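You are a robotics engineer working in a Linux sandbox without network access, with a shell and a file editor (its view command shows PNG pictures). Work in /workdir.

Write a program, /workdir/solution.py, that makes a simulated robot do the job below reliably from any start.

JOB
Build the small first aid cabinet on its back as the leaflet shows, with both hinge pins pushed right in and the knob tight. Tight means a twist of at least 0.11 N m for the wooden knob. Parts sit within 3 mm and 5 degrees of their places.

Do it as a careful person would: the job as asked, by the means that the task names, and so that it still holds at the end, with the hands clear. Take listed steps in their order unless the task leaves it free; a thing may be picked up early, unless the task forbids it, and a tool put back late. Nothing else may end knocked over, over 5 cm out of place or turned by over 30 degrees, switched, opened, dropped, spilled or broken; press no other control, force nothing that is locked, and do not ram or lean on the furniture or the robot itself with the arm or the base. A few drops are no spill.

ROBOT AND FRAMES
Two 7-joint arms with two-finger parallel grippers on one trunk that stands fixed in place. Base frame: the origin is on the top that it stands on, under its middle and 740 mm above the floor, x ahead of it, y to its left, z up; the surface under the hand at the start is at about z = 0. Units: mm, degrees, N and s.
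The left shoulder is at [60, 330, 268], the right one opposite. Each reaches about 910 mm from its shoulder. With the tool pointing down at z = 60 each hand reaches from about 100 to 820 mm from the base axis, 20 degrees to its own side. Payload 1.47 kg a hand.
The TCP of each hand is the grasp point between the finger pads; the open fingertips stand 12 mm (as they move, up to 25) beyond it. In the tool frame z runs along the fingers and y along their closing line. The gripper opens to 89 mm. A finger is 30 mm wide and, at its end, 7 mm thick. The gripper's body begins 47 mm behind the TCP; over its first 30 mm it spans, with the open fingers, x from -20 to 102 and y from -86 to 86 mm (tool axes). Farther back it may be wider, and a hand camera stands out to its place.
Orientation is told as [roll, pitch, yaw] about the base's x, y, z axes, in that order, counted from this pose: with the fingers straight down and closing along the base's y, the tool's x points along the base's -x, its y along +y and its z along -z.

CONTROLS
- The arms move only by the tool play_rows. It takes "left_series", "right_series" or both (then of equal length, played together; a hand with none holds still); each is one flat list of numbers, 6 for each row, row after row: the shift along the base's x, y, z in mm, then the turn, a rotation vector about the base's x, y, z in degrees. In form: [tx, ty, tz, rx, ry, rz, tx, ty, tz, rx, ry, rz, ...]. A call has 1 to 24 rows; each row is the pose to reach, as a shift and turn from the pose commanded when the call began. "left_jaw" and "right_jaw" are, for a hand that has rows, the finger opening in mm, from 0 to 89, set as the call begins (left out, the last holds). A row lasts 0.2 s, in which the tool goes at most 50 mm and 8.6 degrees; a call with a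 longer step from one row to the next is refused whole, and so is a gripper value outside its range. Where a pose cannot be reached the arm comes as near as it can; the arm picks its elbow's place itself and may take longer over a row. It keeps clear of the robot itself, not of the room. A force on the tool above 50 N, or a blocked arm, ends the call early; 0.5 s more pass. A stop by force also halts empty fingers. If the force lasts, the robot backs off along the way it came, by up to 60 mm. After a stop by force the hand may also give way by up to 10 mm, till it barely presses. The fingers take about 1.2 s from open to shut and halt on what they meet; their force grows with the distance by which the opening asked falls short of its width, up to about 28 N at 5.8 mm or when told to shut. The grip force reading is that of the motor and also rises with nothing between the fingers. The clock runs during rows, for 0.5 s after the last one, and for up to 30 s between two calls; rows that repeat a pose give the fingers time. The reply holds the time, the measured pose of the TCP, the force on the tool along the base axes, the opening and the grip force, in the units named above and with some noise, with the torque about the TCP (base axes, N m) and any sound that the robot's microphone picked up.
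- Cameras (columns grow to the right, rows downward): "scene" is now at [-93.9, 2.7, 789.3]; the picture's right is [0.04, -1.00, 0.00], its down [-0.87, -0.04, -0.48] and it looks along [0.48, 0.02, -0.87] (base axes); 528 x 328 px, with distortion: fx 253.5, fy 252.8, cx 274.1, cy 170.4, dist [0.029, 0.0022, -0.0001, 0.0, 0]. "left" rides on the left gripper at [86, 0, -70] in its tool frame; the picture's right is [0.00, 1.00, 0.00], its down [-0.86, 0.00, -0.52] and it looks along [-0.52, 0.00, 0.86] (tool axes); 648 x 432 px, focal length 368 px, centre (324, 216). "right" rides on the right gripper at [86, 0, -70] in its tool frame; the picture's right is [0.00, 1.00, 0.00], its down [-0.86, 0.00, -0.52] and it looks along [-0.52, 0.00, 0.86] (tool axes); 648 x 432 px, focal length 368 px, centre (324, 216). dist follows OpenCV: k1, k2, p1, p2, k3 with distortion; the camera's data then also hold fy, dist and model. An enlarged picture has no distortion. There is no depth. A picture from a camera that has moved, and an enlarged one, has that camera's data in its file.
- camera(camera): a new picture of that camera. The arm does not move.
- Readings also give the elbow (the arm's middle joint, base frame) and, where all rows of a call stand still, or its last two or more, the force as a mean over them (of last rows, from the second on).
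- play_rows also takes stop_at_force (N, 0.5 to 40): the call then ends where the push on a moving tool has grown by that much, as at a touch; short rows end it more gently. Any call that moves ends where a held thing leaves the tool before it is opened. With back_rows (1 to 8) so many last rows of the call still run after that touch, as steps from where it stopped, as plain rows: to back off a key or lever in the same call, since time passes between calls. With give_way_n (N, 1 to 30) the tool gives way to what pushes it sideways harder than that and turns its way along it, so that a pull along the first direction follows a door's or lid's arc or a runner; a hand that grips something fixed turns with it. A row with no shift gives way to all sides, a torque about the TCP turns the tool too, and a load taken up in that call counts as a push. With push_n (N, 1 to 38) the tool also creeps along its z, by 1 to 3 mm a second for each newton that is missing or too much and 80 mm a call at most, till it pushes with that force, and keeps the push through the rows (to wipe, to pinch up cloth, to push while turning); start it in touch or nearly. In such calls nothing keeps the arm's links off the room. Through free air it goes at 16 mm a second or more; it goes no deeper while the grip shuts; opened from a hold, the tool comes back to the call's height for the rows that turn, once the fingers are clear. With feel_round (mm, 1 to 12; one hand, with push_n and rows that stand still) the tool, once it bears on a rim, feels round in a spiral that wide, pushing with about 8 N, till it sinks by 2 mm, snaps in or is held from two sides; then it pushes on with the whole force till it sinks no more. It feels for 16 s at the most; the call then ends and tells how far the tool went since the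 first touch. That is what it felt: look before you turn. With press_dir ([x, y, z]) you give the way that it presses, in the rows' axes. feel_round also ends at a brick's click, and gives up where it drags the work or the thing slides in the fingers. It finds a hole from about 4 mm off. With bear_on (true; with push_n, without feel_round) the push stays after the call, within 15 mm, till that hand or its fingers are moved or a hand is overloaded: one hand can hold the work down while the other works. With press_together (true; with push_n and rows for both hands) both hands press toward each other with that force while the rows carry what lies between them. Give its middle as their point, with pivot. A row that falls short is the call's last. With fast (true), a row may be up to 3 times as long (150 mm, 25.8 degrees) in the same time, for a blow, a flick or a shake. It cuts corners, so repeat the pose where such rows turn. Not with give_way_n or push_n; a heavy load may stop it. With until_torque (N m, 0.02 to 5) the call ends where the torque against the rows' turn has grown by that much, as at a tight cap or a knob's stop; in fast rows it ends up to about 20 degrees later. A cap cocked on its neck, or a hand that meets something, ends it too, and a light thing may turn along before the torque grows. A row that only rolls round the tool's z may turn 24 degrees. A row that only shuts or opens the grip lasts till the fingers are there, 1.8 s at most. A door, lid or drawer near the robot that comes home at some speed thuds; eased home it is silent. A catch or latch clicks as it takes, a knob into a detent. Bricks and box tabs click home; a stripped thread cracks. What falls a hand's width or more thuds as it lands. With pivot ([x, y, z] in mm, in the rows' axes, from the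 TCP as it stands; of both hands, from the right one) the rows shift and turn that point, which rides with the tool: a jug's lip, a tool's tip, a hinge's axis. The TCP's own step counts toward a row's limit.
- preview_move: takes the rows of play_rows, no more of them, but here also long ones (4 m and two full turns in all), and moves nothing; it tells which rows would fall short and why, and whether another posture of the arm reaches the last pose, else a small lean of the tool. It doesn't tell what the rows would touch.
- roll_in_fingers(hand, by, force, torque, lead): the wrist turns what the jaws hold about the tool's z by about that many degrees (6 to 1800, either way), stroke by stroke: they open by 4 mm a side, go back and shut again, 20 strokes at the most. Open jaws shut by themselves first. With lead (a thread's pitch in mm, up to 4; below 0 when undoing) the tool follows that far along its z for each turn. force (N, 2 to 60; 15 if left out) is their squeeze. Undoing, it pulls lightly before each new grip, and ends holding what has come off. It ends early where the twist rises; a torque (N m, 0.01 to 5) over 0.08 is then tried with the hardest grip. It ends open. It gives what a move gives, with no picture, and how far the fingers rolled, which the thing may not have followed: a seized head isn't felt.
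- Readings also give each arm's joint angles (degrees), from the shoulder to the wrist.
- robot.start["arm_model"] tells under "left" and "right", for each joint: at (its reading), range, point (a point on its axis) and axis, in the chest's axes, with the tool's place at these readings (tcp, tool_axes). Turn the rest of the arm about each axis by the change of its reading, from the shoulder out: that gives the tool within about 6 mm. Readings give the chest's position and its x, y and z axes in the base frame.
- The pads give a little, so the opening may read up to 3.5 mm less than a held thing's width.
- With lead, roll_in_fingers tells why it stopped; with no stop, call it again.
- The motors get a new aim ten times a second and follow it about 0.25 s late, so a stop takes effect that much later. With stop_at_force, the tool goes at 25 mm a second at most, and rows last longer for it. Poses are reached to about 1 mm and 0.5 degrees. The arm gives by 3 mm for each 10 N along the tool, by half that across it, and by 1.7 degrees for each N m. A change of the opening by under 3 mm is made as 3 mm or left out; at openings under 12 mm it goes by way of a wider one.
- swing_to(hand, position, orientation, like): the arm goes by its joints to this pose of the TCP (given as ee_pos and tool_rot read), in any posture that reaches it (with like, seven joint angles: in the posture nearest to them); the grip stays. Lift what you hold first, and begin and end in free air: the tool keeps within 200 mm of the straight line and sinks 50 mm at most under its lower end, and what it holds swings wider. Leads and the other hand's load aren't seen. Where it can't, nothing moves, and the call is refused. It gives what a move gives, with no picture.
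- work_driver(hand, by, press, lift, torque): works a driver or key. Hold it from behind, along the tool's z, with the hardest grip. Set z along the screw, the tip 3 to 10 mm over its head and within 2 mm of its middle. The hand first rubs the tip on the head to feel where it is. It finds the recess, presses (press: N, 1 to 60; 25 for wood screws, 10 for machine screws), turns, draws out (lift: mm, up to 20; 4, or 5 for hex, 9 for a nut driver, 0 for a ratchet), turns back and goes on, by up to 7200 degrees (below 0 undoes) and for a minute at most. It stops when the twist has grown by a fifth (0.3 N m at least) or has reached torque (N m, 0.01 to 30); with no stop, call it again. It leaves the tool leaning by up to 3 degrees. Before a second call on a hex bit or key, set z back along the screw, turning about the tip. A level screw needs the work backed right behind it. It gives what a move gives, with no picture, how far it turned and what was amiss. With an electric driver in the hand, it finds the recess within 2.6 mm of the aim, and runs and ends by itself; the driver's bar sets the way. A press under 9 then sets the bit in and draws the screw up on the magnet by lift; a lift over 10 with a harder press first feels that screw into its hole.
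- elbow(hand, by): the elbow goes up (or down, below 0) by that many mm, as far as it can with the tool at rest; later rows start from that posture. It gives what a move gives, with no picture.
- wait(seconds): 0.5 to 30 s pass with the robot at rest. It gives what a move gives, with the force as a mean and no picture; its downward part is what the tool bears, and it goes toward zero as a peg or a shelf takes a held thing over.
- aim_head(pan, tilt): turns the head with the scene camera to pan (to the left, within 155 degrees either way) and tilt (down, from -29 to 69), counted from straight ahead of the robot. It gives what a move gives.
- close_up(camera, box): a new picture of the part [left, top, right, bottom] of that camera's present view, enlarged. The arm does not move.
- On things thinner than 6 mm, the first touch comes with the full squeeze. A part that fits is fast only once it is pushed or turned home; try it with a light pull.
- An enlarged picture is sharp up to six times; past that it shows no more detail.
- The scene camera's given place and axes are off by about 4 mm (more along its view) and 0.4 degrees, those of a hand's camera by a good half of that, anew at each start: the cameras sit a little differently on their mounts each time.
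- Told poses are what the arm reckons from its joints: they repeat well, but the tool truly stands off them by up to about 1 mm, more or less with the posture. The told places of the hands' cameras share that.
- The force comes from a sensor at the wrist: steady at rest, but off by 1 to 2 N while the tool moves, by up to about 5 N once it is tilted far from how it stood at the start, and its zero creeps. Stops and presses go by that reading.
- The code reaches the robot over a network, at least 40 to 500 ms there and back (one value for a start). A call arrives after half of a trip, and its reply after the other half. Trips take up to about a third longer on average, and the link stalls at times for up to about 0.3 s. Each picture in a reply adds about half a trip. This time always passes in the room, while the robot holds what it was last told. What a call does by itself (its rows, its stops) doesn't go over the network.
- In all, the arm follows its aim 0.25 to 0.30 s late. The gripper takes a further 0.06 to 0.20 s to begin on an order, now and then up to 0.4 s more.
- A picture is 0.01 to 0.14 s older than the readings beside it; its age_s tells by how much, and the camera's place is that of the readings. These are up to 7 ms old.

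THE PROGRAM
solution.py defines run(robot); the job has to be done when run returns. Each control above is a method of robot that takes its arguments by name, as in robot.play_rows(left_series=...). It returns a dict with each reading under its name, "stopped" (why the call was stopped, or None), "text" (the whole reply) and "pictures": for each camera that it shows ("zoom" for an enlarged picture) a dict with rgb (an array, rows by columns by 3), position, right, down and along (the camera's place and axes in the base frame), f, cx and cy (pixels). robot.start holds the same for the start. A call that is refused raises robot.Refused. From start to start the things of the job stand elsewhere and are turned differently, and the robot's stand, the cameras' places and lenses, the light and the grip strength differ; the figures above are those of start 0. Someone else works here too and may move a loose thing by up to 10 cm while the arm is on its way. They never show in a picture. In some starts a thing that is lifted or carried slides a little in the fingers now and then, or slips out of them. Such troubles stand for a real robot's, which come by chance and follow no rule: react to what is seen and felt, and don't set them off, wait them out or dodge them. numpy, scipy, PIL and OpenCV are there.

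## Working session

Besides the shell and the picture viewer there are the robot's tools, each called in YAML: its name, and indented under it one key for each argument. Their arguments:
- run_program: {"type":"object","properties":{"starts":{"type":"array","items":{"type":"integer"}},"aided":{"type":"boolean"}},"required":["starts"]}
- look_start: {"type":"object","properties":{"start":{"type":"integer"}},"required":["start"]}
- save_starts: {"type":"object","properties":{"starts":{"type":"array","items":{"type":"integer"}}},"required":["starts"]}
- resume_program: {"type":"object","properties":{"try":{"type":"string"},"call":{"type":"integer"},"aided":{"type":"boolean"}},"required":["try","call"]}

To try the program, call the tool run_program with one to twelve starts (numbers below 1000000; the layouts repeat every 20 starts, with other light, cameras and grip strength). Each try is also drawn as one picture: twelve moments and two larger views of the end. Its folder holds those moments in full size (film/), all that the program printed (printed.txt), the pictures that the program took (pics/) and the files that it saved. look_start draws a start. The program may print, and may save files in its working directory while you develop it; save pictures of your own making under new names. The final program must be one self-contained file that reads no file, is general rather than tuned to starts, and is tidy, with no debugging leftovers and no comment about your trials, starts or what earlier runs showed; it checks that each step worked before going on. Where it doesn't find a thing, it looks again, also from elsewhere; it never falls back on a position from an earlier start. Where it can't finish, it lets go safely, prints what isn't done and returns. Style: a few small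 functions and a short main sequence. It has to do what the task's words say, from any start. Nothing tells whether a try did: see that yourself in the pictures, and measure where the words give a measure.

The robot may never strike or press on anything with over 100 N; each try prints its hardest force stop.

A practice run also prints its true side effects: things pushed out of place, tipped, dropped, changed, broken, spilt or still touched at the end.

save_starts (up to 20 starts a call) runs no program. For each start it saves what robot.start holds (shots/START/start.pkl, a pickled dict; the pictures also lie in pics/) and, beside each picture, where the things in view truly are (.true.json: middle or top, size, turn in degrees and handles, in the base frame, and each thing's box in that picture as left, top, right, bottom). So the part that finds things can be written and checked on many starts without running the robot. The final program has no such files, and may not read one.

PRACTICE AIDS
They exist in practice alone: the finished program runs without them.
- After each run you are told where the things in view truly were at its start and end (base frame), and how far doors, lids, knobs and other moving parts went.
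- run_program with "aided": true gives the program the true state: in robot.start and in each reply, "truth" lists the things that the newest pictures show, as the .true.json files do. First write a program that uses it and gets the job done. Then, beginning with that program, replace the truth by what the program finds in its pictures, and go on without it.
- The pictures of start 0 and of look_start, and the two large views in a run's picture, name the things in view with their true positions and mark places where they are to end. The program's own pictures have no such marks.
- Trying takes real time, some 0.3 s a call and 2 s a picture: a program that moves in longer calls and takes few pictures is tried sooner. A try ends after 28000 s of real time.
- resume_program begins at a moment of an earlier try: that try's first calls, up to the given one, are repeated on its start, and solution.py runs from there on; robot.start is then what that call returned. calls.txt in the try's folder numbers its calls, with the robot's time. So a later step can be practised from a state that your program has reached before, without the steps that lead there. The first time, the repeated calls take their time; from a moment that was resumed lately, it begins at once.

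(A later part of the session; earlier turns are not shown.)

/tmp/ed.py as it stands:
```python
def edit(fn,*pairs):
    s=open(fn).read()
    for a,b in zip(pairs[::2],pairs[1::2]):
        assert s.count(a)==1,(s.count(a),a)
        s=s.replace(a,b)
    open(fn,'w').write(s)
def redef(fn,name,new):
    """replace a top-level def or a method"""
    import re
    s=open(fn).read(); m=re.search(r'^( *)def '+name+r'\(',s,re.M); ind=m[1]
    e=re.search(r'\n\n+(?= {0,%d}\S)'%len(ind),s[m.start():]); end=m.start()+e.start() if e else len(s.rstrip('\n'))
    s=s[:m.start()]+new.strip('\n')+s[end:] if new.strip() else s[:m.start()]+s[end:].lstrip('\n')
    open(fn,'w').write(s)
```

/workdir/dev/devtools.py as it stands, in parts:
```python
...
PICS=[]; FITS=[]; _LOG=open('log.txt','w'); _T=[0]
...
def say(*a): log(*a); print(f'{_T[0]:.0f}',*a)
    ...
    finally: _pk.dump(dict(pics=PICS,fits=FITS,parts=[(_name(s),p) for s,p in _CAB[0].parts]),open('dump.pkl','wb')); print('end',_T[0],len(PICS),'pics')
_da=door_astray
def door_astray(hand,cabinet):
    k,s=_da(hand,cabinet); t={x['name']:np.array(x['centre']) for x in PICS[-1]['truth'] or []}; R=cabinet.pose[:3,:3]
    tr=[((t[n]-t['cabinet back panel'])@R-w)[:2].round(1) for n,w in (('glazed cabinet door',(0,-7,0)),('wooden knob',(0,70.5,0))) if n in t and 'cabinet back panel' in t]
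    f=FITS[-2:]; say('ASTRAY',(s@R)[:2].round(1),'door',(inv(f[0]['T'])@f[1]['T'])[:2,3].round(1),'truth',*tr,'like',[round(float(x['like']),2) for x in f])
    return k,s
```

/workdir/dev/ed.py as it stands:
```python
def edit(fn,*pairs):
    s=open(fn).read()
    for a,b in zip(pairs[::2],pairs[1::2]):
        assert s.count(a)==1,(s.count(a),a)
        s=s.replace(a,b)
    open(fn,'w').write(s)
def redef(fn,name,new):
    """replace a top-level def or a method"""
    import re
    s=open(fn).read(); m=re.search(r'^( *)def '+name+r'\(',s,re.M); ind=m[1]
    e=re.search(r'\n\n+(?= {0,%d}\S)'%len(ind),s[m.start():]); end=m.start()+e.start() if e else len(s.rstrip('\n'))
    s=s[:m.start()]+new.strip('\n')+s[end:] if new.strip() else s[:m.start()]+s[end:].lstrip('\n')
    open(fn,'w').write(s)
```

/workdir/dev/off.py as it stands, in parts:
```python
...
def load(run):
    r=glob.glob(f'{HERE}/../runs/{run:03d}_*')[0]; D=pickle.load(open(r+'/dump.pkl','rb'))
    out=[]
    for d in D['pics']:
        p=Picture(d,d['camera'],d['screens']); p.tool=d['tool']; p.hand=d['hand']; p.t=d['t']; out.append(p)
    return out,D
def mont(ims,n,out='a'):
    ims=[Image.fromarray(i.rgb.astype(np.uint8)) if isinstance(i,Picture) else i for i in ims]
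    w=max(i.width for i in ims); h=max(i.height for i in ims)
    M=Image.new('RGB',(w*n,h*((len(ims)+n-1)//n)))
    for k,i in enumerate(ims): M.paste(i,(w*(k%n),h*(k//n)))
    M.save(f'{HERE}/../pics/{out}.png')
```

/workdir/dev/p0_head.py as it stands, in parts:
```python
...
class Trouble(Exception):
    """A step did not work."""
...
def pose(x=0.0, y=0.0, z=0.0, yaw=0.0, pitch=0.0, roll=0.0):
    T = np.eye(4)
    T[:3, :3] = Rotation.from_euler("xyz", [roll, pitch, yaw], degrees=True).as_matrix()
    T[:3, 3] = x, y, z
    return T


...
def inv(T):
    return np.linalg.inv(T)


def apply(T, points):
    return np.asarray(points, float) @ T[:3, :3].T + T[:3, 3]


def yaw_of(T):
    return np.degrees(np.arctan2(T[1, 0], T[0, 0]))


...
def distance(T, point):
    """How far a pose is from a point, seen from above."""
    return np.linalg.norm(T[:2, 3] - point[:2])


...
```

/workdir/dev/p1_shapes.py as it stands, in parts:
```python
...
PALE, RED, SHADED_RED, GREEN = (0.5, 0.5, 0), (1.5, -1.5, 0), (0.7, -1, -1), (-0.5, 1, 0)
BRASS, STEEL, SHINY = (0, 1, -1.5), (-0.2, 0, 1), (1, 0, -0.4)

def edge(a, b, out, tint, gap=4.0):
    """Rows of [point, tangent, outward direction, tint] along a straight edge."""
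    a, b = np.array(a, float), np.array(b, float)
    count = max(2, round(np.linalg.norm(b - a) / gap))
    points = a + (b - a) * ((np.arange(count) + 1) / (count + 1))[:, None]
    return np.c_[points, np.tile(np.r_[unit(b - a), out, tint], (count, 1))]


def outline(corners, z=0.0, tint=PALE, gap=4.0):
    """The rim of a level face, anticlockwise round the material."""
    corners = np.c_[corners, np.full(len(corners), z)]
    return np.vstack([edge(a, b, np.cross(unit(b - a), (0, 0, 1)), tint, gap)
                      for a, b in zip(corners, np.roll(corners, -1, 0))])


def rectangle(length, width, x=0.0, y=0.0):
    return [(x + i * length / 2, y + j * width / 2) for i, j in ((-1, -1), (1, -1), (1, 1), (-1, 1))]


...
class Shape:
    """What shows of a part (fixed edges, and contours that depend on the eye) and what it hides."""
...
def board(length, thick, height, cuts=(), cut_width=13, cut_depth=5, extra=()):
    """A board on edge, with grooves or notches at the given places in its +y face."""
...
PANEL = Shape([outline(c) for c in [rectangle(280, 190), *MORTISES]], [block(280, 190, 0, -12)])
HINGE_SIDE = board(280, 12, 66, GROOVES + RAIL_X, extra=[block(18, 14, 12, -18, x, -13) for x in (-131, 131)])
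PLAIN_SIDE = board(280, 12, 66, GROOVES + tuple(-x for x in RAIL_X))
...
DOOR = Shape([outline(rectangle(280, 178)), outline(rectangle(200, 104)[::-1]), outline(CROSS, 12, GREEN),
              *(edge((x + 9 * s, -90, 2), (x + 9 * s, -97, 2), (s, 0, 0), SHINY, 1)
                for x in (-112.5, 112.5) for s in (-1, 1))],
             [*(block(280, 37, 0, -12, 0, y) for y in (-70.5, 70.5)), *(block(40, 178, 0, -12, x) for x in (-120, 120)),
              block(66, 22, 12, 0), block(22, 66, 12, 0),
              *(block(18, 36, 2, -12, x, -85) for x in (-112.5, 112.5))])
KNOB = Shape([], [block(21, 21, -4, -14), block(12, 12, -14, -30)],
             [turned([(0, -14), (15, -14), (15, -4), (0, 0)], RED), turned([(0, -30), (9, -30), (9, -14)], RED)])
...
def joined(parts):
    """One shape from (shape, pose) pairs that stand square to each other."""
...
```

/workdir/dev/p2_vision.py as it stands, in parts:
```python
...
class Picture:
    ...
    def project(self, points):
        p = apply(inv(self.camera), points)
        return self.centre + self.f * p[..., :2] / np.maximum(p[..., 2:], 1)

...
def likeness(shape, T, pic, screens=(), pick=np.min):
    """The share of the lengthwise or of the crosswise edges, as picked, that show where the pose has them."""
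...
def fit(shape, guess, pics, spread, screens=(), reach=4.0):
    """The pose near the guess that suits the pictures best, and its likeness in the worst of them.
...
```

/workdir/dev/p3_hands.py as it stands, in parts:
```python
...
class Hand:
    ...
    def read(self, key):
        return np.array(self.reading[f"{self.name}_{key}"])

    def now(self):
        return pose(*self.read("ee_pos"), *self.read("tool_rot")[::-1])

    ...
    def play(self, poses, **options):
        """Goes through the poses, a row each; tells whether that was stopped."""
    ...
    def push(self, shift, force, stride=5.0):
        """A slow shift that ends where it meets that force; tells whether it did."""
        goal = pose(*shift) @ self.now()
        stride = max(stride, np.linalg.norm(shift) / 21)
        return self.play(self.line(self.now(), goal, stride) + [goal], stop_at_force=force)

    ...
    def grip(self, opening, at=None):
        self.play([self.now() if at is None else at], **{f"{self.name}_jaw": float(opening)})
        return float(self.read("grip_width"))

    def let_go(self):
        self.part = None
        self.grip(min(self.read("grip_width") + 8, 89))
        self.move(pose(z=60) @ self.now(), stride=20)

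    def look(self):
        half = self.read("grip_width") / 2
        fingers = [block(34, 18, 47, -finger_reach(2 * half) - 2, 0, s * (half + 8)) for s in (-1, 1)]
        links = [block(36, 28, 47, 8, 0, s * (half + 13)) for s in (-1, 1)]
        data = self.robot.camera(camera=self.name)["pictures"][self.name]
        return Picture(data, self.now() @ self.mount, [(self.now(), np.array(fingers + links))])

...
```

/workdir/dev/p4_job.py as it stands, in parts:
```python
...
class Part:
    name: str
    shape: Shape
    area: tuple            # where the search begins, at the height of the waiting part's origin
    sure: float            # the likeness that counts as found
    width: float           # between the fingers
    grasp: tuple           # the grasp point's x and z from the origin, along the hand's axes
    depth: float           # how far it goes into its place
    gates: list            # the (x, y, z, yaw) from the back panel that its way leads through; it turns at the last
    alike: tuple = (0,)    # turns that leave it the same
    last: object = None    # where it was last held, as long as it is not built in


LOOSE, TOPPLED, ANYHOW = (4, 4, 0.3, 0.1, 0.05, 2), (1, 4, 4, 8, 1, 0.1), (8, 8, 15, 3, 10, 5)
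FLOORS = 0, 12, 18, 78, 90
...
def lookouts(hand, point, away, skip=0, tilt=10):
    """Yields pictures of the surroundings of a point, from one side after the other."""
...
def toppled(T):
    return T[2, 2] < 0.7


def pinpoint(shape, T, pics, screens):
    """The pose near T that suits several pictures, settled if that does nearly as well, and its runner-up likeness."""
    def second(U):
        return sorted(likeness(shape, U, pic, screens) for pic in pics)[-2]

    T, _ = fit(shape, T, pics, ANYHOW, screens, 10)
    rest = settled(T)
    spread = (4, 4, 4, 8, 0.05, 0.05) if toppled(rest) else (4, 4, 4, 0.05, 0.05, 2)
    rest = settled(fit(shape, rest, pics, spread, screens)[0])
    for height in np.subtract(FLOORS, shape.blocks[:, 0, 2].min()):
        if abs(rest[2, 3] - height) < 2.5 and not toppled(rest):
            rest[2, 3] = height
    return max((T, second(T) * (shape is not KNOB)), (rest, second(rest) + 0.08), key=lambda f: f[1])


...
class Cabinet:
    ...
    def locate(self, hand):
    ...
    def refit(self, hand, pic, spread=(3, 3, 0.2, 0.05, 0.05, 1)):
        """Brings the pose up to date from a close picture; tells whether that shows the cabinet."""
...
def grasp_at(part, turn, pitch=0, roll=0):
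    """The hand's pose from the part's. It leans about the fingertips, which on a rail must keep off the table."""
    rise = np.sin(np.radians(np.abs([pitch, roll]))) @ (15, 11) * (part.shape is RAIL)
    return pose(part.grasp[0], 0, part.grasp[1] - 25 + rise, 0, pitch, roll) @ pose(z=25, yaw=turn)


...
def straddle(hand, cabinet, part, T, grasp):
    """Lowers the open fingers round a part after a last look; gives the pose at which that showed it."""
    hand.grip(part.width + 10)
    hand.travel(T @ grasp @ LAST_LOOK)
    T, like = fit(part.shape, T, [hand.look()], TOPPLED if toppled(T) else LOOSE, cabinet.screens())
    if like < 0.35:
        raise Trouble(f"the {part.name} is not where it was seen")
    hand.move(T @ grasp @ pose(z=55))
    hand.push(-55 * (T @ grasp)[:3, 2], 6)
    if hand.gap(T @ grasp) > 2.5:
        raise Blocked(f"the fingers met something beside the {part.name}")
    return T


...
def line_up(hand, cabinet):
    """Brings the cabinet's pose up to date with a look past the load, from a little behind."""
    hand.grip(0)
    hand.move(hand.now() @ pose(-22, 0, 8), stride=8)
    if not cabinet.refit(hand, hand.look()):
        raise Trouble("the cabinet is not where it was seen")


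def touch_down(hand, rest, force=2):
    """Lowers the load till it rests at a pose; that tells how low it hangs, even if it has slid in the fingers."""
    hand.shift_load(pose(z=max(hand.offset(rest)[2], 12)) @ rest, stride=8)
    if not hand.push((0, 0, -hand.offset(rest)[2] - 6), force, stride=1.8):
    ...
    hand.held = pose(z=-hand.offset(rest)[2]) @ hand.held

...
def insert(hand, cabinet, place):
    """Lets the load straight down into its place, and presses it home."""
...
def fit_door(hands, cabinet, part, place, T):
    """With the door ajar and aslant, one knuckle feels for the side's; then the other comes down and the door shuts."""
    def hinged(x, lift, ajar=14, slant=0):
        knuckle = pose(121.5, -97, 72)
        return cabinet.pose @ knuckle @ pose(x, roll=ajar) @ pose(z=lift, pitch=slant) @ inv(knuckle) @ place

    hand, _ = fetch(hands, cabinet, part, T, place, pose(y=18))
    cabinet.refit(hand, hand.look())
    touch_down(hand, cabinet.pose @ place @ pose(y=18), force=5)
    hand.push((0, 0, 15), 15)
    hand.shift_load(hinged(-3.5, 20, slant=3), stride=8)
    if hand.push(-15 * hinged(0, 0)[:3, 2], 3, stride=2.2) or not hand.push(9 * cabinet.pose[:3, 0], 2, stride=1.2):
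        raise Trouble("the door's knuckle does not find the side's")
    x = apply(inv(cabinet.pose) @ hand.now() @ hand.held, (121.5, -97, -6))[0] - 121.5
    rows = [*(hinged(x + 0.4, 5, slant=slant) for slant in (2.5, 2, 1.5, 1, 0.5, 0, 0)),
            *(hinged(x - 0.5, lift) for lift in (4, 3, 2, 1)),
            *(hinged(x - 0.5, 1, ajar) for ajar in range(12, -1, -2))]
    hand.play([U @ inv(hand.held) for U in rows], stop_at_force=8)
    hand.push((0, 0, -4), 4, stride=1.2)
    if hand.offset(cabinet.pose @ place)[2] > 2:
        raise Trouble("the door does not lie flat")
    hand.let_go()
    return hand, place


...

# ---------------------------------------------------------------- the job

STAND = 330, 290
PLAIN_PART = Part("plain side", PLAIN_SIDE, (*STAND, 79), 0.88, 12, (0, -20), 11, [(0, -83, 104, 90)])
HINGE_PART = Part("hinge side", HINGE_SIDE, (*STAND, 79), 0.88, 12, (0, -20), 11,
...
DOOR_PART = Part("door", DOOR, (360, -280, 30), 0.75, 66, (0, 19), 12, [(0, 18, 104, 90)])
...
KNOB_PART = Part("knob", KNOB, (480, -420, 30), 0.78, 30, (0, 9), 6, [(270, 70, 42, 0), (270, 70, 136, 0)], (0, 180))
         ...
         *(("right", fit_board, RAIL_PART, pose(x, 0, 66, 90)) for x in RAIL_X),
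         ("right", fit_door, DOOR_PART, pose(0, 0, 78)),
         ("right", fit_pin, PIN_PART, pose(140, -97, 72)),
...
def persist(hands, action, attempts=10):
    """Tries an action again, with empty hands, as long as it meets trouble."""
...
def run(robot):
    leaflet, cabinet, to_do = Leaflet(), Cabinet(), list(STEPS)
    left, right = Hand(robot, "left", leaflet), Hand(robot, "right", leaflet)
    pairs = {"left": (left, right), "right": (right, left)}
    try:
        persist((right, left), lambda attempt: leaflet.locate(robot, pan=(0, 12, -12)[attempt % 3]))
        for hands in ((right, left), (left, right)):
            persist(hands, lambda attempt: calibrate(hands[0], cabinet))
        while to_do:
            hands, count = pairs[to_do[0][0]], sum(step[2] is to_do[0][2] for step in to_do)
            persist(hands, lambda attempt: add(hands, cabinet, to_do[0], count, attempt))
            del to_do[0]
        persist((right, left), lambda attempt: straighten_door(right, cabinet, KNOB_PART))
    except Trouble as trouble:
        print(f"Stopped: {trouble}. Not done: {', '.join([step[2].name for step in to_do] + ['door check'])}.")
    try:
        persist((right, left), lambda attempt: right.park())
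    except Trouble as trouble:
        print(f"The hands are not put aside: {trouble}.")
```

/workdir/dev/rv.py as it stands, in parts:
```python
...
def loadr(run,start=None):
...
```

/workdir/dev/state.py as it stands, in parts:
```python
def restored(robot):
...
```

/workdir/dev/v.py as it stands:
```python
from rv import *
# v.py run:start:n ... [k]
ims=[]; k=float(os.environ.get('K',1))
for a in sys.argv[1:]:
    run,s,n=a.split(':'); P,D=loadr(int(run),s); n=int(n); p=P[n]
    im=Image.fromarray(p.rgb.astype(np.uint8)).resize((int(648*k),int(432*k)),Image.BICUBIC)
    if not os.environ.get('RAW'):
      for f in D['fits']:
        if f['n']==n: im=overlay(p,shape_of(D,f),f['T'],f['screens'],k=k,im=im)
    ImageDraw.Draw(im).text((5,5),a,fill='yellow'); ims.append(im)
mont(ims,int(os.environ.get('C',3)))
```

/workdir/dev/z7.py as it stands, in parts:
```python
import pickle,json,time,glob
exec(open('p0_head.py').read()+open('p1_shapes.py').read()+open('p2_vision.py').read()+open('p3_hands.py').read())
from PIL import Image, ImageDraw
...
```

```bash
cd /workdir/dev; cat > /tmp/vv.py <<'EOF'
import sys; sys.path.insert(0,'/workdir/dev')
from rv import *
ims=[]
for s in (66,69,74,78):
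    P,D=loadr(55,s); ns=[n for n,p in enumerate(D['pics']) if 'view' in p]
    print(s,[D['pics'][n]['view'] for n in ns][:len(ns)//2])
    for n in [n for n in ns[len(ns)//2:] if D['pics'][n]['view'][:2] in ((230,-110),(270,-110),(230,-160))]:
        p=P[n]; c=p.project(apply(D['pics'][n]['cab'],(100,0,20))).astype(int)
        im=Image.fromarray(p.rgb.astype(np.uint8)).crop((c[0]-130,c[1]-70,c[0]+130,c[1]+60)).resize((520,260),Image.BICUBIC)
        ImageDraw.Draw(im).text((5,5),f"{s} {D['pics'][n]['view']}",fill='yellow'); ims.append(im)
mont(ims,3)
EOF
python3 /tmp/vv.py
```

```text
66 [(190, -110, 400, 90, 0), (230, -110, 400, 90, 0), (270, -110, 360, 90, -8), (230, -160, 400, 90, 0), (230, -20, 380, 90, 0), (-210, -110, 400, 180, 0), (0, -140, 400, 180, 10)]
69 [(190, -110, 400, 90, 0), (230, -110, 400, 90, 0), (270, -110, 360, 90, -8), (230, -160, 400, 90, 0), (230, -20, 380, 90, 0), (0, -140, 400, 180, 10)]
74 [(190, -110, 400, 90, 0), (230, -110, 400, 90, 0), (270, -110, 360, 90, -8), (230, -160, 400, 90, 0), (230, -20, 380, 90, 0), (-210, -110, 400, 180, 0), (0, -140, 400, 180, 10)]
78 [(190, -110, 400, 90, 0), (230, -110, 400, 90, 0), (270, -110, 360, 90, -8), (230, -160, 400, 90, 0), (230, -20, 380, 90, 0), (-210, -110, 400, 180, 0), (0, -140, 400, 180, 10)]
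```

View /workdir/pics/a.png

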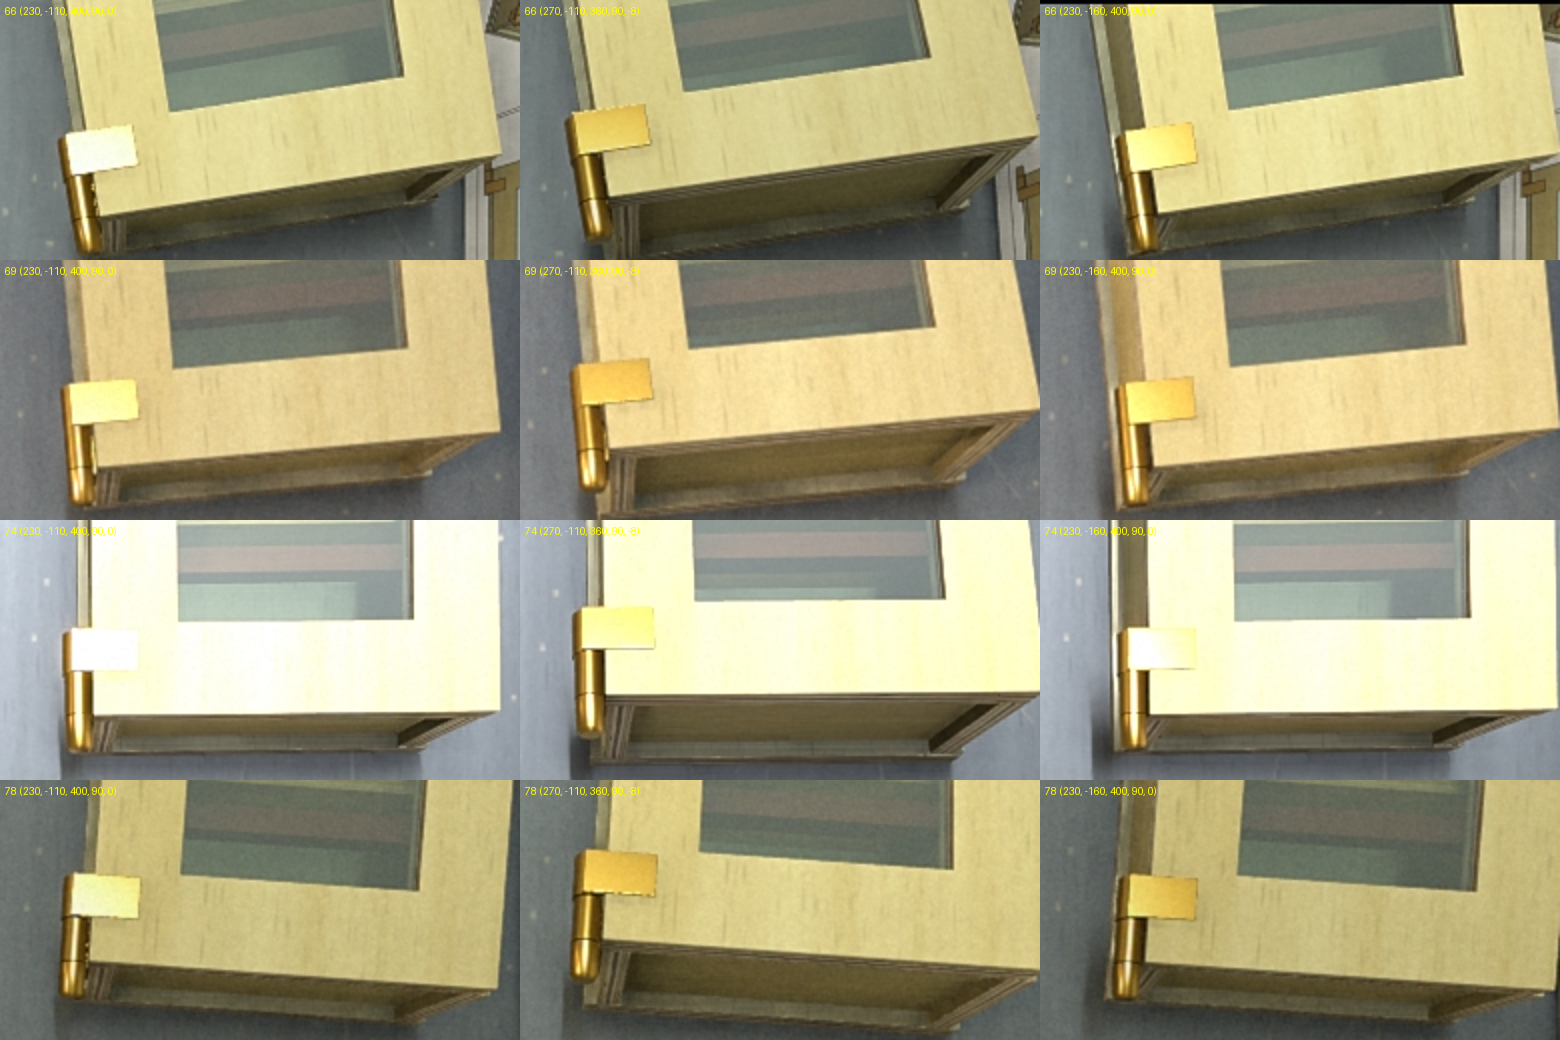

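```bash
cd /workdir/dev; cat > /tmp/vv2.py <<'EOF'
import sys; sys.path.insert(0,'/workdir/dev')
from rv import *
np.set_printoptions(precision=1,suppress=True,linewidth=200,sign=' ')
data=[]
for s in (66,69,74,76,78):
    P,D=loadr(55,s); ns=[n for n,p in enumerate(D['pics']) if 'view' in p]
    blocks=joined([(globals()[a],b) for a,b in D['parts']]).blocks
    for i,n in enumerate(ns):
        p=P[n]; t={x['name']:np.array(x['centre']) for x in p.truth}; cab=D['pics'][n]['cab']
        if 'cabinet back panel' not in t or 'glazed cabinet door' not in t: continue
        tr=((t['glazed cabinet door']-t['cabinet back panel'])@cab[:3,:3]-(0,-7,0))[:2]
        door,l=fit(DOOR,cab@pose(z=78),[p],LOOSE)
        data.append((s,i>=len(ns)//2,D['pics'][n]['view'],p,cab,blocks,tr,door,l,t))
for tint in [(2,0,-2),(1.5,1.5,-3),(2,1,-2.5)]:
    FOOT=Shape([outline(rectangle(280,190),-12,tint)],PANEL.blocks); res={}
    for s,k,v,p,cab,blocks,tr,door,l,t in data:
        pan,lk=fit(FOOT,cab,[p],LOOSE,[(cab,blocks)])
        e=(inv(pan)@door); res.setdefault(v,[]).append(np.r_[e[:2,3]-tr,yaw_of(e),lk,l])
    print(tint)
    for v,r in res.items():
        r=np.array(r); print('  ',v,len(r),'mean',r[:,:3].mean(0),'std',r[:,:3].std(0),'minlike',r[:,3:].min(0).round(2).tolist(),'x',r[:,0],'y',r[:,1]) if v[0]>0 else 0
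print([d[6].round(1).tolist() for d in data if d[2][:2]==(230,-110)])
EOF
python3 /tmp/vv2.py
```

```text
(2, 0, -2)
   (190, -110, 400, 90, 0) 10 mean [ 0.7 -0.7 -0.3] std [ 0.8  0.8  0.5] minlike [0.0, 0.85] x [ 0.2 -0.5  0.4  0.7  0.5  0.3  0.8  0.4  2.4  1.6] y [-1.6 -1.4 -0.4 -1.  -1.3 -0.8 -1.  -0.6  1.1  0.4]
   (230, -110, 400, 90, 0) 10 mean [ 0.6 -0.1 -0.5] std [ 1.   1.5  0.3] minlike [0.0, 0.88] x [-0.5 -0.8  1.2  1.1  1.4 -0.7  0.4 -0.1  1.7  2.4] y [-1.5 -1.4  0.2 -0.8 -1.  -0.7 -0.8 -0.6  2.2  3. ]
   (270, -110, 360, 90, -8) 10 mean [-0.  -0.5 -0.1] std [ 0.5  1.1  0.2] minlike [0.0, 0.96] x [-0.4 -0.9  0.1  0.3 -0.3 -0.7  0.2 -0.   0.7  0.8] y [-1.7 -1.5 -0.3 -0.9 -1.2 -0.9 -0.9 -0.7  1.4  2. ]
   (230, -160, 400, 90, 0) 10 mean [ 0.5 -0.5 -0.2] std [ 1.   1.9  0.2] minlike [0.0, 0.97] x [-0.4 -0.6  0.5  0.6  1.  -0.7  0.1 -0.1  2.5  1.8] y [-2.1 -1.8 -0.2 -1.4 -0.5 -1.1 -1.7 -1.6  4.6  0.6]
   (230, -20, 380, 90, 0) 10 mean [ 0.3  0.6 -0.1] std [ 1.2  1.2  0.4] minlike [0.0, 0.87] x [-1.3 -1.1  0.3  0.8 -0.5 -0.5 -0.   0.3  2.3  2.6] y [-0.4 -0.6  1.5  0.2  0.3  0.5 -0.4 -0.5  2.6  2.7]
(1.5, 1.5, -3)
   (190, -110, 400, 90, 0) 10 mean [ 0.7 -0.5 -0.3] std [ 0.8  1.1  0.6] minlike [0.0, 0.85] x [ 0.2 -0.4  0.5  0.7  0.4  0.5  1.1  0.5  2.6  1.3] y [-1.6 -1.5 -0.4 -1.1 -1.3 -0.8 -1.  -0.6  2.3  0.5]
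   (230, -110, 400, 90, 0) 10 mean [ 0.6 -0.1 -0.5] std [ 1.   1.4  0.2] minlike [0.0, 0.88] x [-0.4 -0.8  0.9  1.2  0.9 -0.6  0.6 -0.1  2.   2.2] y [-1.5 -1.3  0.4 -0.7 -0.9 -0.7 -0.7 -0.7  2.   3. ]
   (270, -110, 360, 90, -8) 10 mean [-0.  -0.5 -0.1] std [ 0.5  1.2  0.2] minlike [0.0, 0.96] x [-0.4 -0.9  0.1  0.3 -0.3 -0.7  0.1 -0.   0.7  0.8] y [-1.7 -1.5 -0.3 -1.  -1.2 -0.9 -0.9 -0.7  1.4  2.3]
   (230, -160, 400, 90, 0) 10 mean [ 0.8 -0.5 -0.3] std [ 0.7  1.5  0.3] minlike [0.0, 0.97] x [-0.1  0.   0.7  0.8  1.2  1.4  0.3  0.   1.8  1.7] y [-2.4 -2.  -0.2 -1.1 -0.7  0.8 -1.6 -1.5  2.9  0.7]
   (230, -20, 380, 90, 0) 10 mean [ 0.3  0.6 -0.3] std [ 0.9  1.2  0.3] minlike [0.0, 0.87] x [-0.6 -1.1  0.6  0.8  0.6 -0.6 -0.  -0.   1.9  1.3] y [-0.4 -0.6  1.5  0.2  0.2  0.5 -0.4 -0.5  2.6  2.7]
(2, 1, -2.5)
   (190, -110, 400, 90, 0) 10 mean [ 0.8 -0.6 -0.3] std [ 0.7  1.1  0.5] minlike [0.0, 0.85] x [ 0.2 -0.5  0.5  0.7  0.7  0.7  1.2  0.4  2.5  1.3] y [-1.5 -1.4 -0.4 -1.1 -1.4 -1.  -1.  -0.6  2.3  0.3]
   (230, -110, 400, 90, 0) 10 mean [ 0.6 -0.2 -0.4] std [ 1.1  1.4  0.3] minlike [0.0, 0.88] x [-0.6 -1.8  1.3  1.3  0.5  1.1  0.7 -0.2  1.7  2.1] y [-1.6 -1.4  0.2 -0.6 -0.9 -1.  -0.7 -0.7  1.5  3.1]
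   (270, -110, 360, 90, -8) 10 mean [-0.  -0.2 -0. ] std [ 0.5  1.6  0.2] minlike [0.0, 0.96] x [-0.4 -0.8  0.1  0.3 -0.2 -0.6  0.1 -0.1  0.7  0.8] y [-1.7 -1.5 -0.3 -1.  -1.2 -1.  -0.9 -0.7  2.4  3.4]
   (230, -160, 400, 90, 0) 10 mean [ 0.6 -0.4 -0.5] std [ 0.8  1.6  0.2] minlike [0.0, 0.97] x [-0.2 -0.5  0.6  0.9  1.6  0.2  0.1 -0.   2.   1.8] y [-2.1 -1.9 -0.1 -1.5  0.5  0.8 -1.7 -1.6  2.9  1. ]
   (230, -20, 380, 90, 0) 10 mean [ 0.7  0.6 -0.3] std [ 1.1  1.2  0.4] minlike [0.0, 0.87] x [ 0.3 -1.2  1.2  0.7  1.3  0.2 -0.2 -0.   2.6  1.9] y [-0.4 -0.6  1.5  0.2  0.3  0.5 -0.4 -0.5  2.6  2.7]
[[1.1, 0.8], [2.7, -1.5], [0.3, -0.1], [1.2, -1.2], [0.9, -0.0], [1.9, -2.0], [0.6, 1.0], [1.8, -0.9], [-1.4, -2.1], [-0.2, -4.0]]
```

```bash
cd /workdir/dev; cat > /tmp/vv.py <<'EOF'
import sys; sys.path.insert(0,'/workdir/dev')
from rv import *
ims=[]; FOOT=Shape([outline(rectangle(280,190),-12,(2,0,-2))],PANEL.blocks)
for s in (66,78):
    P,D=loadr(55,s); ns=[n for n,p in enumerate(D['pics']) if 'view' in p]
    blocks=joined([(globals()[a],b) for a,b in D['parts']]).blocks
    for n in [n for n in ns if D['pics'][n]['view'][:2] in ((270,-110),(230,-160),(0,-140))][:3]:
        p=P[n]; cab=D['pics'][n]['cab']; pan,_=fit(FOOT,cab,[p],LOOSE,[(cab,blocks)])
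        t={x['name']:np.array(x['centre']) for x in p.truth}; tp=cab.copy(); tp[:2,3]=t['cabinet back panel'][:2]
        c=p.project(apply(cab,(60,-95,0))).astype(int); k=6
        im=Image.fromarray(p.rgb.astype(np.uint8)).crop((c[0]-40,c[1]-25,c[0]+40,c[1]+25)).resize((480,300),Image.BICUBIC); dr=ImageDraw.Draw(im)
        for T,col,xs in ((pan,'red',(50,70)),(tp,'cyan',(55,65))):
            for x in xs:
                u=(p.project(apply(T,(x,-95,-12)))-c+(40.5,25.5))*k; dr.ellipse([*(u-2),*(u+2)],fill=col)
        dr.text((5,5),f"{s} {D['pics'][n]['view']}",fill='yellow'); ims.append(im)
mont(ims,3)
EOF
python3 /tmp/vv.py
```

```text
(no output)
```

View /workdir/pics/a.png

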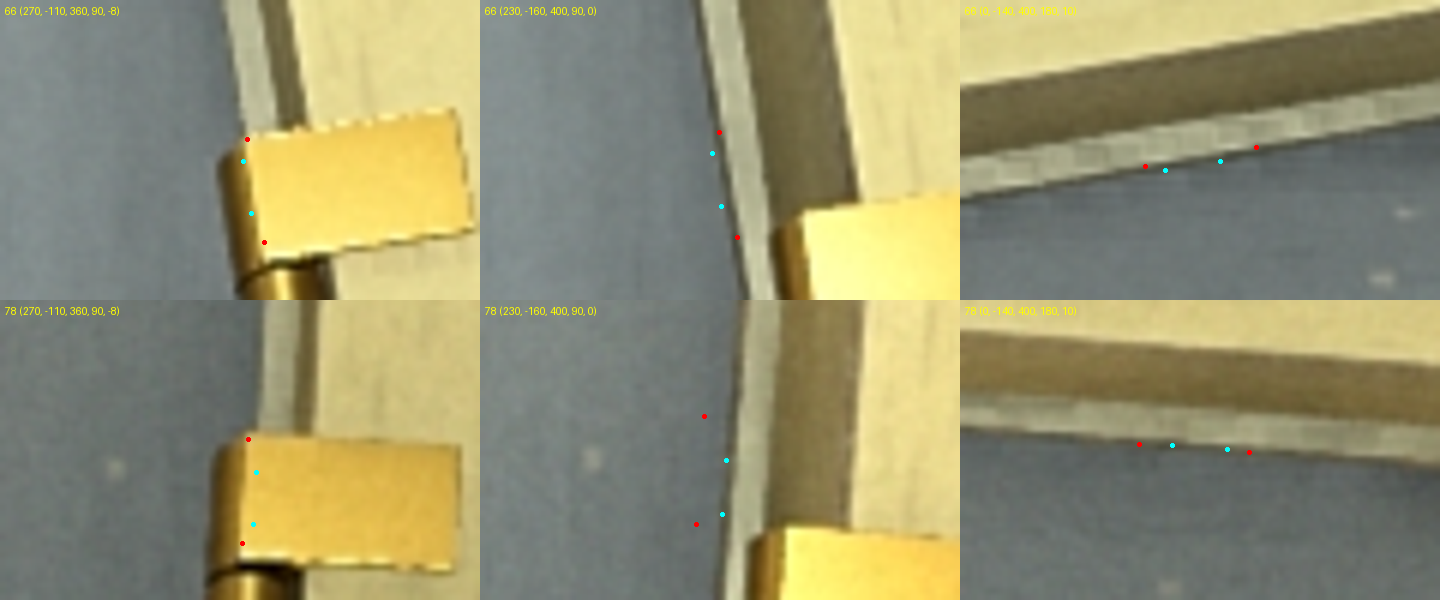

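```bash
cd /workdir/dev; python3 - <<'EOF'
s=open('/tmp/vv2.py').read()
s=s.replace("for tint in [(2,0,-2),(1.5,1.5,-3),(2,1,-2.5)]:","for tint,reach in [((2,0,-2),4),((2,0,-2),6),((1.5,1.5,-3),5)]:")
s=s.replace("Shape([outline(rectangle(280,190),-12,tint)],PANEL.blocks)","Shape([edge((-100,-95,0),(100,-95,0),(0,-1,0),PALE),edge((140,-80,-12),(140,95,-12),(1,0,0),tint)],PANEL.blocks)")
s=s.replace("LOOSE,[(cab,blocks)])","LOOSE,reach=reach)").replace("if v[0]>0 else","if v[:2] in ((270,-110),(230,-160)) else")
s+='''
for s,k,v,p,cab,blocks,tr,door,l,t in data:
    if v[0]==270:
        pan,lk=fit(FOOT,cab,[p],LOOSE,reach=5); c=np.r_[t['cabinet back panel']]
        print(s,k,'pan',((pan[:3,3]-c)@cab[:3,:3])[:2],'door',((door[:3,3]-t['glazed cabinet door'])@cab[:3,:3])[:2]-(0,7),round(door[2,3],1),'like',[round(float(likeness(FOOT,pan,p,pick=f)),2) for f in (np.min,np.max)])
'''
open('/tmp/vv3.py','w').write(s)
EOF
python3 /tmp/vv3.py
```

```text
(2, 0, -2)
   (270, -110, 360, 90, -8) 10 mean [ 0.  -0.5 -0.1] std [ 0.5  0.5  0.3] minlike [0.61, 0.96] x [-0.4 -0.8  0.1  0.3 -0.3 -0.7  0.4  0.2  0.7  0.8] y [-1.2 -1.1 -0.2 -0.8 -1.1 -0.6 -0.5 -0.2  0.2  0.4]
   (230, -160, 400, 90, 0) 10 mean [ 1.3 -0.3 -0.2] std [ 0.6  0.6  0.3] minlike [0.82, 0.97] x [ 1.1  0.2  0.8  1.2  1.3  0.8  2.1  1.6  2.2  2.1] y [-1.1 -0.8  0.5  0.  -0.9 -0.7 -0.4 -0.2  0.2  0.7]
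(2, 0, -2)
   (270, -110, 360, 90, -8) 10 mean [ 0.  -0.5 -0.1] std [ 0.5  0.5  0.3] minlike [0.61, 0.96] x [-0.4 -0.8  0.1  0.3 -0.3 -0.7  0.4  0.2  0.7  0.8] y [-1.2 -1.1 -0.2 -0.8 -1.1 -0.6 -0.5 -0.2  0.2  0.4]
   (230, -160, 400, 90, 0) 10 mean [ 1.2 -0.3 -0.3] std [ 0.9  0.6  0.2] minlike [0.82, 0.97] x [ 1.1  0.3  0.8  1.2  1.2 -0.8  2.1  1.5  2.2  2.1] y [-1.1 -0.9  0.5  0.  -0.8 -0.5 -0.4 -0.2  0.3  0.7]
(1.5, 1.5, -3)
   (270, -110, 360, 90, -8) 10 mean [ 0.  -0.5 -0.1] std [ 0.5  0.5  0.3] minlike [0.62, 0.96] x [-0.4 -0.8  0.1  0.3 -0.3 -0.7  0.4  0.2  0.7  0.8] y [-1.2 -1.1 -0.2 -0.8 -1.1 -0.6 -0.5 -0.2  0.2  0.4]
   (230, -160, 400, 90, 0) 10 mean [ 1.6 -0.3 -0.2] std [ 0.6  0.6  0.2] minlike [0.85, 0.97] x [ 1.2  0.7  1.1  1.4  1.5  1.2  2.3  1.6  2.3  2.4] y [-1.2 -1.   0.5 -0.  -0.9 -0.5 -0.5 -0.2  0.3  0.7]
[[1.1, 0.8], [2.7, -1.5], [0.3, -0.1], [1.2, -1.2], [0.9, -0.0], [1.9, -2.0], [0.6, 1.0], [1.8, -0.9], [-1.4, -2.1], [-0.2, -4.0]]
66 False pan [ 0.4  0.6] door [ 0.  -0.6] 90.1 like [0.95, 0.99]
66 True pan [ 0.4  0.5] door [-0.4 -0.6] 90.0 like [0.62, 0.99]
69 False pan [-1.  1.] door [-0.9  0.8] 89.6 like [0.96, 0.99]
69 True pan [-0.7  0.4] door [-0.5 -0.5] 89.2 like [0.68, 0.99]
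74 False pan [ 0.5  0.4] door [ 0.2 -0.7] 90.7 like [0.98, 0.99]
74 True pan [ 0.7  0.3] door [-0.  -0.4] 90.7 like [0.62, 0.99]
76 False pan [-0.3  0.4] door [ 0.1 -0.1] 89.2 like [0.98, 0.99]
76 True pan [-0.8  0.2] door [-0.6  0. ] 89.2 like [0.62, 0.99]
78 False pan [-0.6 -0.3] door [ 0.1 -0.1] 90.2 like [0.74, 0.99]
78 True pan [-0.4  0.3] door [ 0.4  0.7] 90.2 like [0.62, 0.99]
```

```bash
cd /workdir/dev; W=150 ./lg 55 75 1631 1815 "INHAND" | awk 'NR%3==1' | cut -c1-70; python3 - <<'EOF'
import pickle,numpy as np,glob
from scipy.spatial.transform import Rotation as R
D=pickle.load(open('/workdir/runs/055_start75/dump.pkl','rb'))
for n in (140,142,143,208,225):
    for x in D['pics'][n]['truth']:
        if x['name']=='hinge pin' and x['centre'][2]!=13: print(n,{k:v for k,v in x.items() if k!='name'})
EOF
K=0.8 C=3 RAW=1 python3 v.py 55:75:142 55:75:143 55:75:145
```

```text
 1674.8 INHAND hinge pin 143 [-10.2 0. -0.9] tilt 151
 1698.2 INHAND hinge pin 146 [-10.1 0.5 -0.7] tilt 151
 1721.3 INHAND hinge pin 149 [-10.6 -0.2 -0.8] tilt 151
 1744.6 INHAND hinge pin 152 [-11.5 0.5 -0.1] tilt 150
 1767.9 INHAND hinge pin 155 [-10.7 0.2 -1.2] tilt 150
 1782.2 INHAND hinge pin 158 [-11.2 0.3 -0.9] tilt 149
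 1805.5 INHAND hinge pin 161 [-10.8 -0.4 0.1] tilt 149
140 {'centre': [288.0, -168.0, 5.0], 'size': [54.0, 12.0, 12.0], 'yaw': 90.0, 'tilt': 153, 'foot_top_z': [-6.0, 16.0]}
142 {'centre': [288.0, -168.0, 5.0], 'size': [54.0, 12.0, 12.0], 'yaw': 90.0, 'tilt': 153, 'foot_top_z': [-6.0, 16.0]}
143 {'centre': [284.0, -65.0, 125.0], 'size': [54.0, 12.0, 12.0], 'yaw': -93.0, 'tilt': 151, 'foot_top_z': [114.0, 135.0]}
208 {'centre': [288.0, -169.0, 5.0], 'size': [54.0, 12.0, 12.0], 'yaw': 91.0, 'tilt': 146, 'foot_top_z': [-6.0, 16.0]}
208 {'centre': [275.0, -88.0, 84.0], 'size': [54.0, 12.0, 12.0], 'yaw': -95.0, 'tilt': 3, 'foot_top_z': [77.0, 90.0]}
225 {'centre': [292.0, -170.0, 5.0], 'size': [54.0, 12.0, 12.0], 'yaw': 96.0, 'tilt': 166, 'foot_top_z': [-5.0, 15.0]}
225 {'centre': [275.0, -88.0, 84.0], 'size': [54.0, 12.0, 12.0], 'yaw': -95.0, 'tilt': 3, 'foot_top_z': [77.0, 90.0]}
```

View /workdir/pics/a.png

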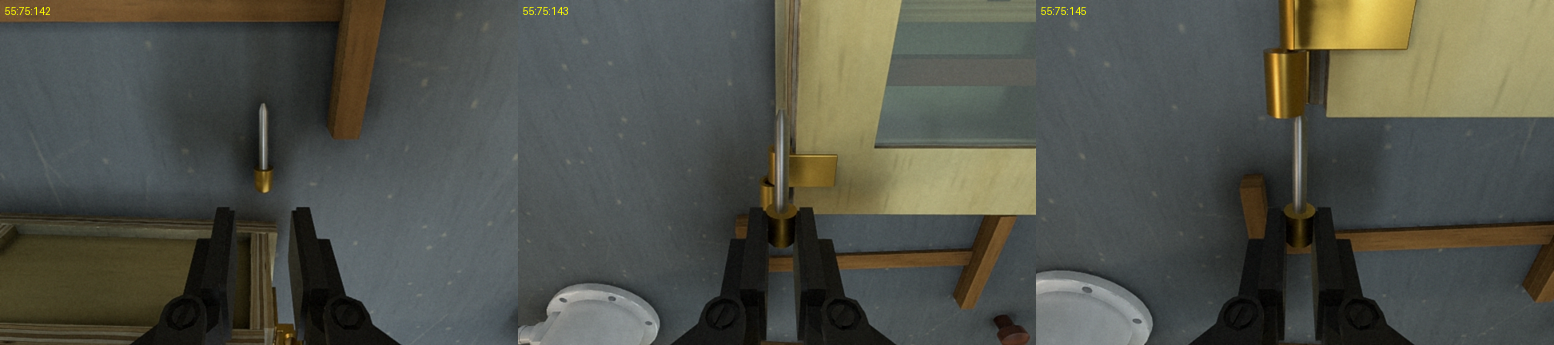

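```bash
cd /workdir/dev; cat > /tmp/e.py <<'EOF'
from ed import *
import re
s=open('p4_job.py').read()
a=s.index('def door_astray'); b=s.index('# ---------------------------------------------------------------- the job')
s=s[:a]+'''def measure_door(hand, cabinet):
    """The door's pose; the cabinet's is taken from a corner of the back panel in the same picture."""
    for pic in lookouts(hand, apply(cabinet.pose, (220, -110, 0)), 365, tilt=-8):
        panel, panel_like = fit(PANEL_CORNER, cabinet.pose, [pic], LOOSE, reach=5)
        door, door_like = fit(DOOR, cabinet.pose @ DOOR_PLACE, [pic], LOOSE, reach=5)
        if min(panel_like, door_like) > 0.35:
            cabinet.pose = pose(*panel[:2, 3], cabinet.pose[2, 3], yaw_of(panel))
            return pose(*door[:2, 3], (cabinet.pose @ DOOR_PLACE)[2, 3], yaw_of(door))
    raise Trouble("the door is not to be seen")


def straighten_door(hand, cabinet, slack):
    """The door has play, before and after it is pinned; if it is off its place, this slides it back by the cross."""
    door = measure_door(hand, cabinet)
    place, halfway = cabinet.pose @ DOOR_PLACE, pose(y=35)
    if distance(door @ halfway, (place @ halfway)[:3, 3]) > slack:
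        straddle(hand, cabinet, DOOR_PART, door, grasp_at(DOOR_PART, -90))
        hand.grip(0)
        hand.play([place @ inv(door) @ hand.now()] * 3, stop_at_force=8)
        hand.let_go()
        raise Trouble("the door sits askew")


'''+s[b:]
open('p4_job.py','w').write(s)
edit('p4_job.py','''    cabinet.refit(hand, hand.look())
    touch_down(hand, cabinet.pose @ place @ pose(y=18)''','''    touch_down(hand, cabinet.pose @ place @ pose(y=18)''',
'''        hand.grip(part.width + 10)
        raise Trouble(f"the fingers missed''','''        hand.grip(part.width + 10)
        part.last = T
        raise Trouble(f"the fingers missed''',
'''# where it was last held, as long''','''# where it was last held or missed, as long''',
'''    for height in np.subtract(FLOORS, shape.blocks[:, 0, 2].min()):
        if abs(rest[2, 3] - height) < 2.5 and not toppled(rest):
            rest[2, 3] = height
    return max((T, second(T) * (shape is not KNOB)), (rest, second(rest) + 0.08), key=lambda f: f[1])''',
'''    heights = np.subtract(FLOORS, shape.blocks[:, 0, 2].min())
    for height in heights:
        if abs(rest[2, 3] - height) < 2.5 and not toppled(rest):
            rest[2, 3] = height
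    T, like = max((T, second(T) * (shape is not KNOB)), (rest, second(rest) + 0.08), key=lambda f: f[1])
    return T if toppled(T) else pose(z=max(heights[0] - T[2, 3], 0)) @ T, like''',
'''DOOR_PART, pose(0, 0, 78)),''','''DOOR_PART, DOOR_PLACE),''',
'''STAND = 330, 290
''','''STAND, DOOR_PLACE = (330, 290), pose(z=78)
''',
'''            del to_do[0]
        persist((right, left), lambda attempt: straighten_door(right, cabinet, KNOB_PART))
''','''            if to_do.pop(0)[1] in (fit_door, fit_knob):
                persist(hands, lambda attempt: straighten_door(right, cabinet, 1.6 + 0.15 * attempt))
''',
'''{', '.join([step[2].name for step in to_do] + ['door check'])}.")''','''{', '.join(step[2].name for step in to_do) or 'squaring the door'}.")''')
edit('p1_shapes.py','''BRASS, STEEL, SHINY = (0, 1, -1.5), (-0.2, 0, 1), (1, 0, -0.4)''','''SHADED_PALE, BRASS, STEEL, SHINY = (2, 0, -2), (0, 1, -1.5), (-0.2, 0, 1), (1, 0, -0.4)''',
'''HINGE_SIDE = board(''','''PANEL_CORNER = Shape([edge((-100, -95, 0), (100, -95, 0), (0, -1, 0), PALE),
                      edge((140, -80, -12), (140, 95, -12), (1, 0, 0), SHADED_PALE)], PANEL.blocks)
HINGE_SIDE = board(''')
s=open('devtools.py').read(); s=s[:s.index('_da=door_astray')]+'''_md=measure_door
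def measure_door(hand,cabinet):
    d=_md(hand,cabinet); t={x['name']:np.array(x['centre']) for x in PICS[-1]['truth'] or []}; R=cabinet.pose[:3,:3]; e=inv(cabinet.pose)@d
    tr=[((t[n]-t['cabinet back panel'])@R-w)[:2].round(1) for n,w in (('glazed cabinet door',(0,-7,0)),) if n in t and 'cabinet back panel' in t]
    say('DOOR',e[:2,3].round(1),round(yaw_of(e),1),'truth',*tr,'like',[round(float(x['like']),2) for x in FITS[-2:]])
    return d
'''
open('devtools.py','w').write(s)
EOF
PYTHONPATH=/tmp python3 /tmp/e.py; grep -n "likeness(joined\|np.max) > 0.25" p4_job.py; cat > x8.py <<'EOF'

def _run(robot):
    left,right,cab=restored(robot); _T[0]=robot.start['t']
    right.leaflet.locate(robot,0)
    def fix(): persist((right,left),lambda a: straighten_door(right,cab,1.6+.15*a))
    fix()
    for sh in [(-2.5,2),(2.5,0),(0,-3.5)]:
        door=measure_door(right,cab)
        straddle(right,cab,DOOR_PART,door,grasp_at(DOOR_PART,-90)); right.grip(0)
        right.push(cab.pose[:3,:2]@sh,8); right.let_go(); say('displaced',sh)
        fix()
EOF
./mk.sh devtools.py state.py x8.py
```

```text
155:        shows = likeness(joined(self.parts), T, pic, load, np.max) > 0.25
```

resume_program:
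  try: "052_start63"
  call: 881
  aided: true

```text
start 63: the program ran to its end; ended at 2129 s after 157 calls; force stops 0; side effects: none; picture: runs/056_start63/film.png
truly, at the start (base frame, mm): cabinet back panel middle [373.0, 38.0, 6.0], turned -94.0 degrees; hinge side middle [284.0, 301.0, 47.0], turned 169.0 degrees; plain side middle [275.0, 251.0, 41.0], turned 169.0 degrees; end board middle [315.0, 468.0, 46.0], turned -101.0 degrees; grooved shelf middle [299.0, 381.0, 42.0], turned -101.0 degrees; end board middle [307.0, 424.0, 46.0], turned -101.0 degrees; grooved shelf middle [291.0, 338.0, 42.0], turned -101.0 degrees; divider middle [361.0, -428.0, 30.0], turned 5.0 degrees; guard rail middle [144.0, 46.0, 6.0], turned 16.0 degrees; guard rail middle [200.0, -75.0, 6.0], turned 0.0 degrees; guard rail middle [239.0, -36.0, 6.0], turned 3.0 degrees; glazed cabinet door middle [367.0, -247.0, 30.0], turned -176.0 degrees; wooden knob middle [505.0, -426.0, 15.0], turned -114.0 degrees; pin block middle [306.0, -433.0, 8.0], turned -85.0 degrees; board stand middle [295.0, 360.0, 15.0], turned -101.0 degrees; leaflet middle [626.0, 76.0, 133.0], turned -91.0 degrees
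truly, at the end (base frame, mm): cabinet back panel middle [373.0, 40.0, 6.0], turned -95.0 degrees; hinge side middle [283.0, 48.0, 46.0], turned -95.0 degrees; plain side middle [458.0, 33.0, 40.0], turned 85.0 degrees; end board middle [363.0, -85.0, 45.0], turned -95.0 degrees; grooved shelf middle [370.0, -2.0, 41.0], turned 85.0 degrees; grooved shelf middle [377.0, 82.0, 41.0], turned -95.0 degrees; divider middle [373.0, 40.0, 37.0], turned 85.0 degrees; guard rail middle [383.0, 139.0, 72.0], turned 85.0 degrees; guard rail middle [376.0, 56.0, 72.0], turned -95.0 degrees; guard rail middle [369.0, -28.0, 72.0], turned -95.0 degrees; glazed cabinet door middle [367.0, 41.0, 90.0], turned -95.0 degrees; hinge pin middle [266.0, -80.0, 84.0], turned -95.0 degrees; wooden knob middle [444.0, 35.0, 106.0], turned 161.0 degrees; door rest middle [368.0, -254.0, 9.0], turned 4.0 degrees; red knob middle [305.0, 565.0, 16.0], turned -90.0 degrees; short glazing bead middle [415.0, 560.0, 9.0], turned -90.0 degrees
1871 DOOR [ 1.8 -2.5] -0.4 truth [ 1.7 -1.9] like [0.67, 0.99]
1892 TROUBLE the door sits askew
1912 DOOR [-0.1 -0.3] -0.0 truth [-0.4 -0.1] like [0.68, 0.99]
1915 DOOR [-0.1 -0.3] -0.0 truth [-0.4 -0.1] like [0.66, 0.99]
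1936 displaced (-2.5, 2)
1956 DOOR [-1.6  1.6] 0.2 truth [-1.6  1.9] like [0.98, 0.95]
1977 TROUBLE the door sits askew
1997 DOOR [-0.9 -0.5] 0.0 truth [-1.4 -0.1] like [0.79, 0.99]
2000 DOOR [-0.9 -0.4] -0.1 truth [-1.4 -0.1] like [0.78, 0.99]
2022 displaced (2.5, 0)
2042 DOOR [ 1.2 -0.6] -0.2 truth [0.6 0. ] like [0.75, 0.99]
2046 DOOR [ 1.  -0.6] -0.3 truth [0.6 0. ] like [0.64, 0.99]
2067 displaced (0, -3.5)
2087 DOOR [-0.1 -3.9] -0.3 truth [-0.2 -3. ] like [0.65, 0.98]
2108 TROUBLE the door sits askew
2128 DOOR [-0.4  0.1] -0.1 truth [-0.5  0.9] like [0.65, 0.99]
end 2128.0 16 pics
```

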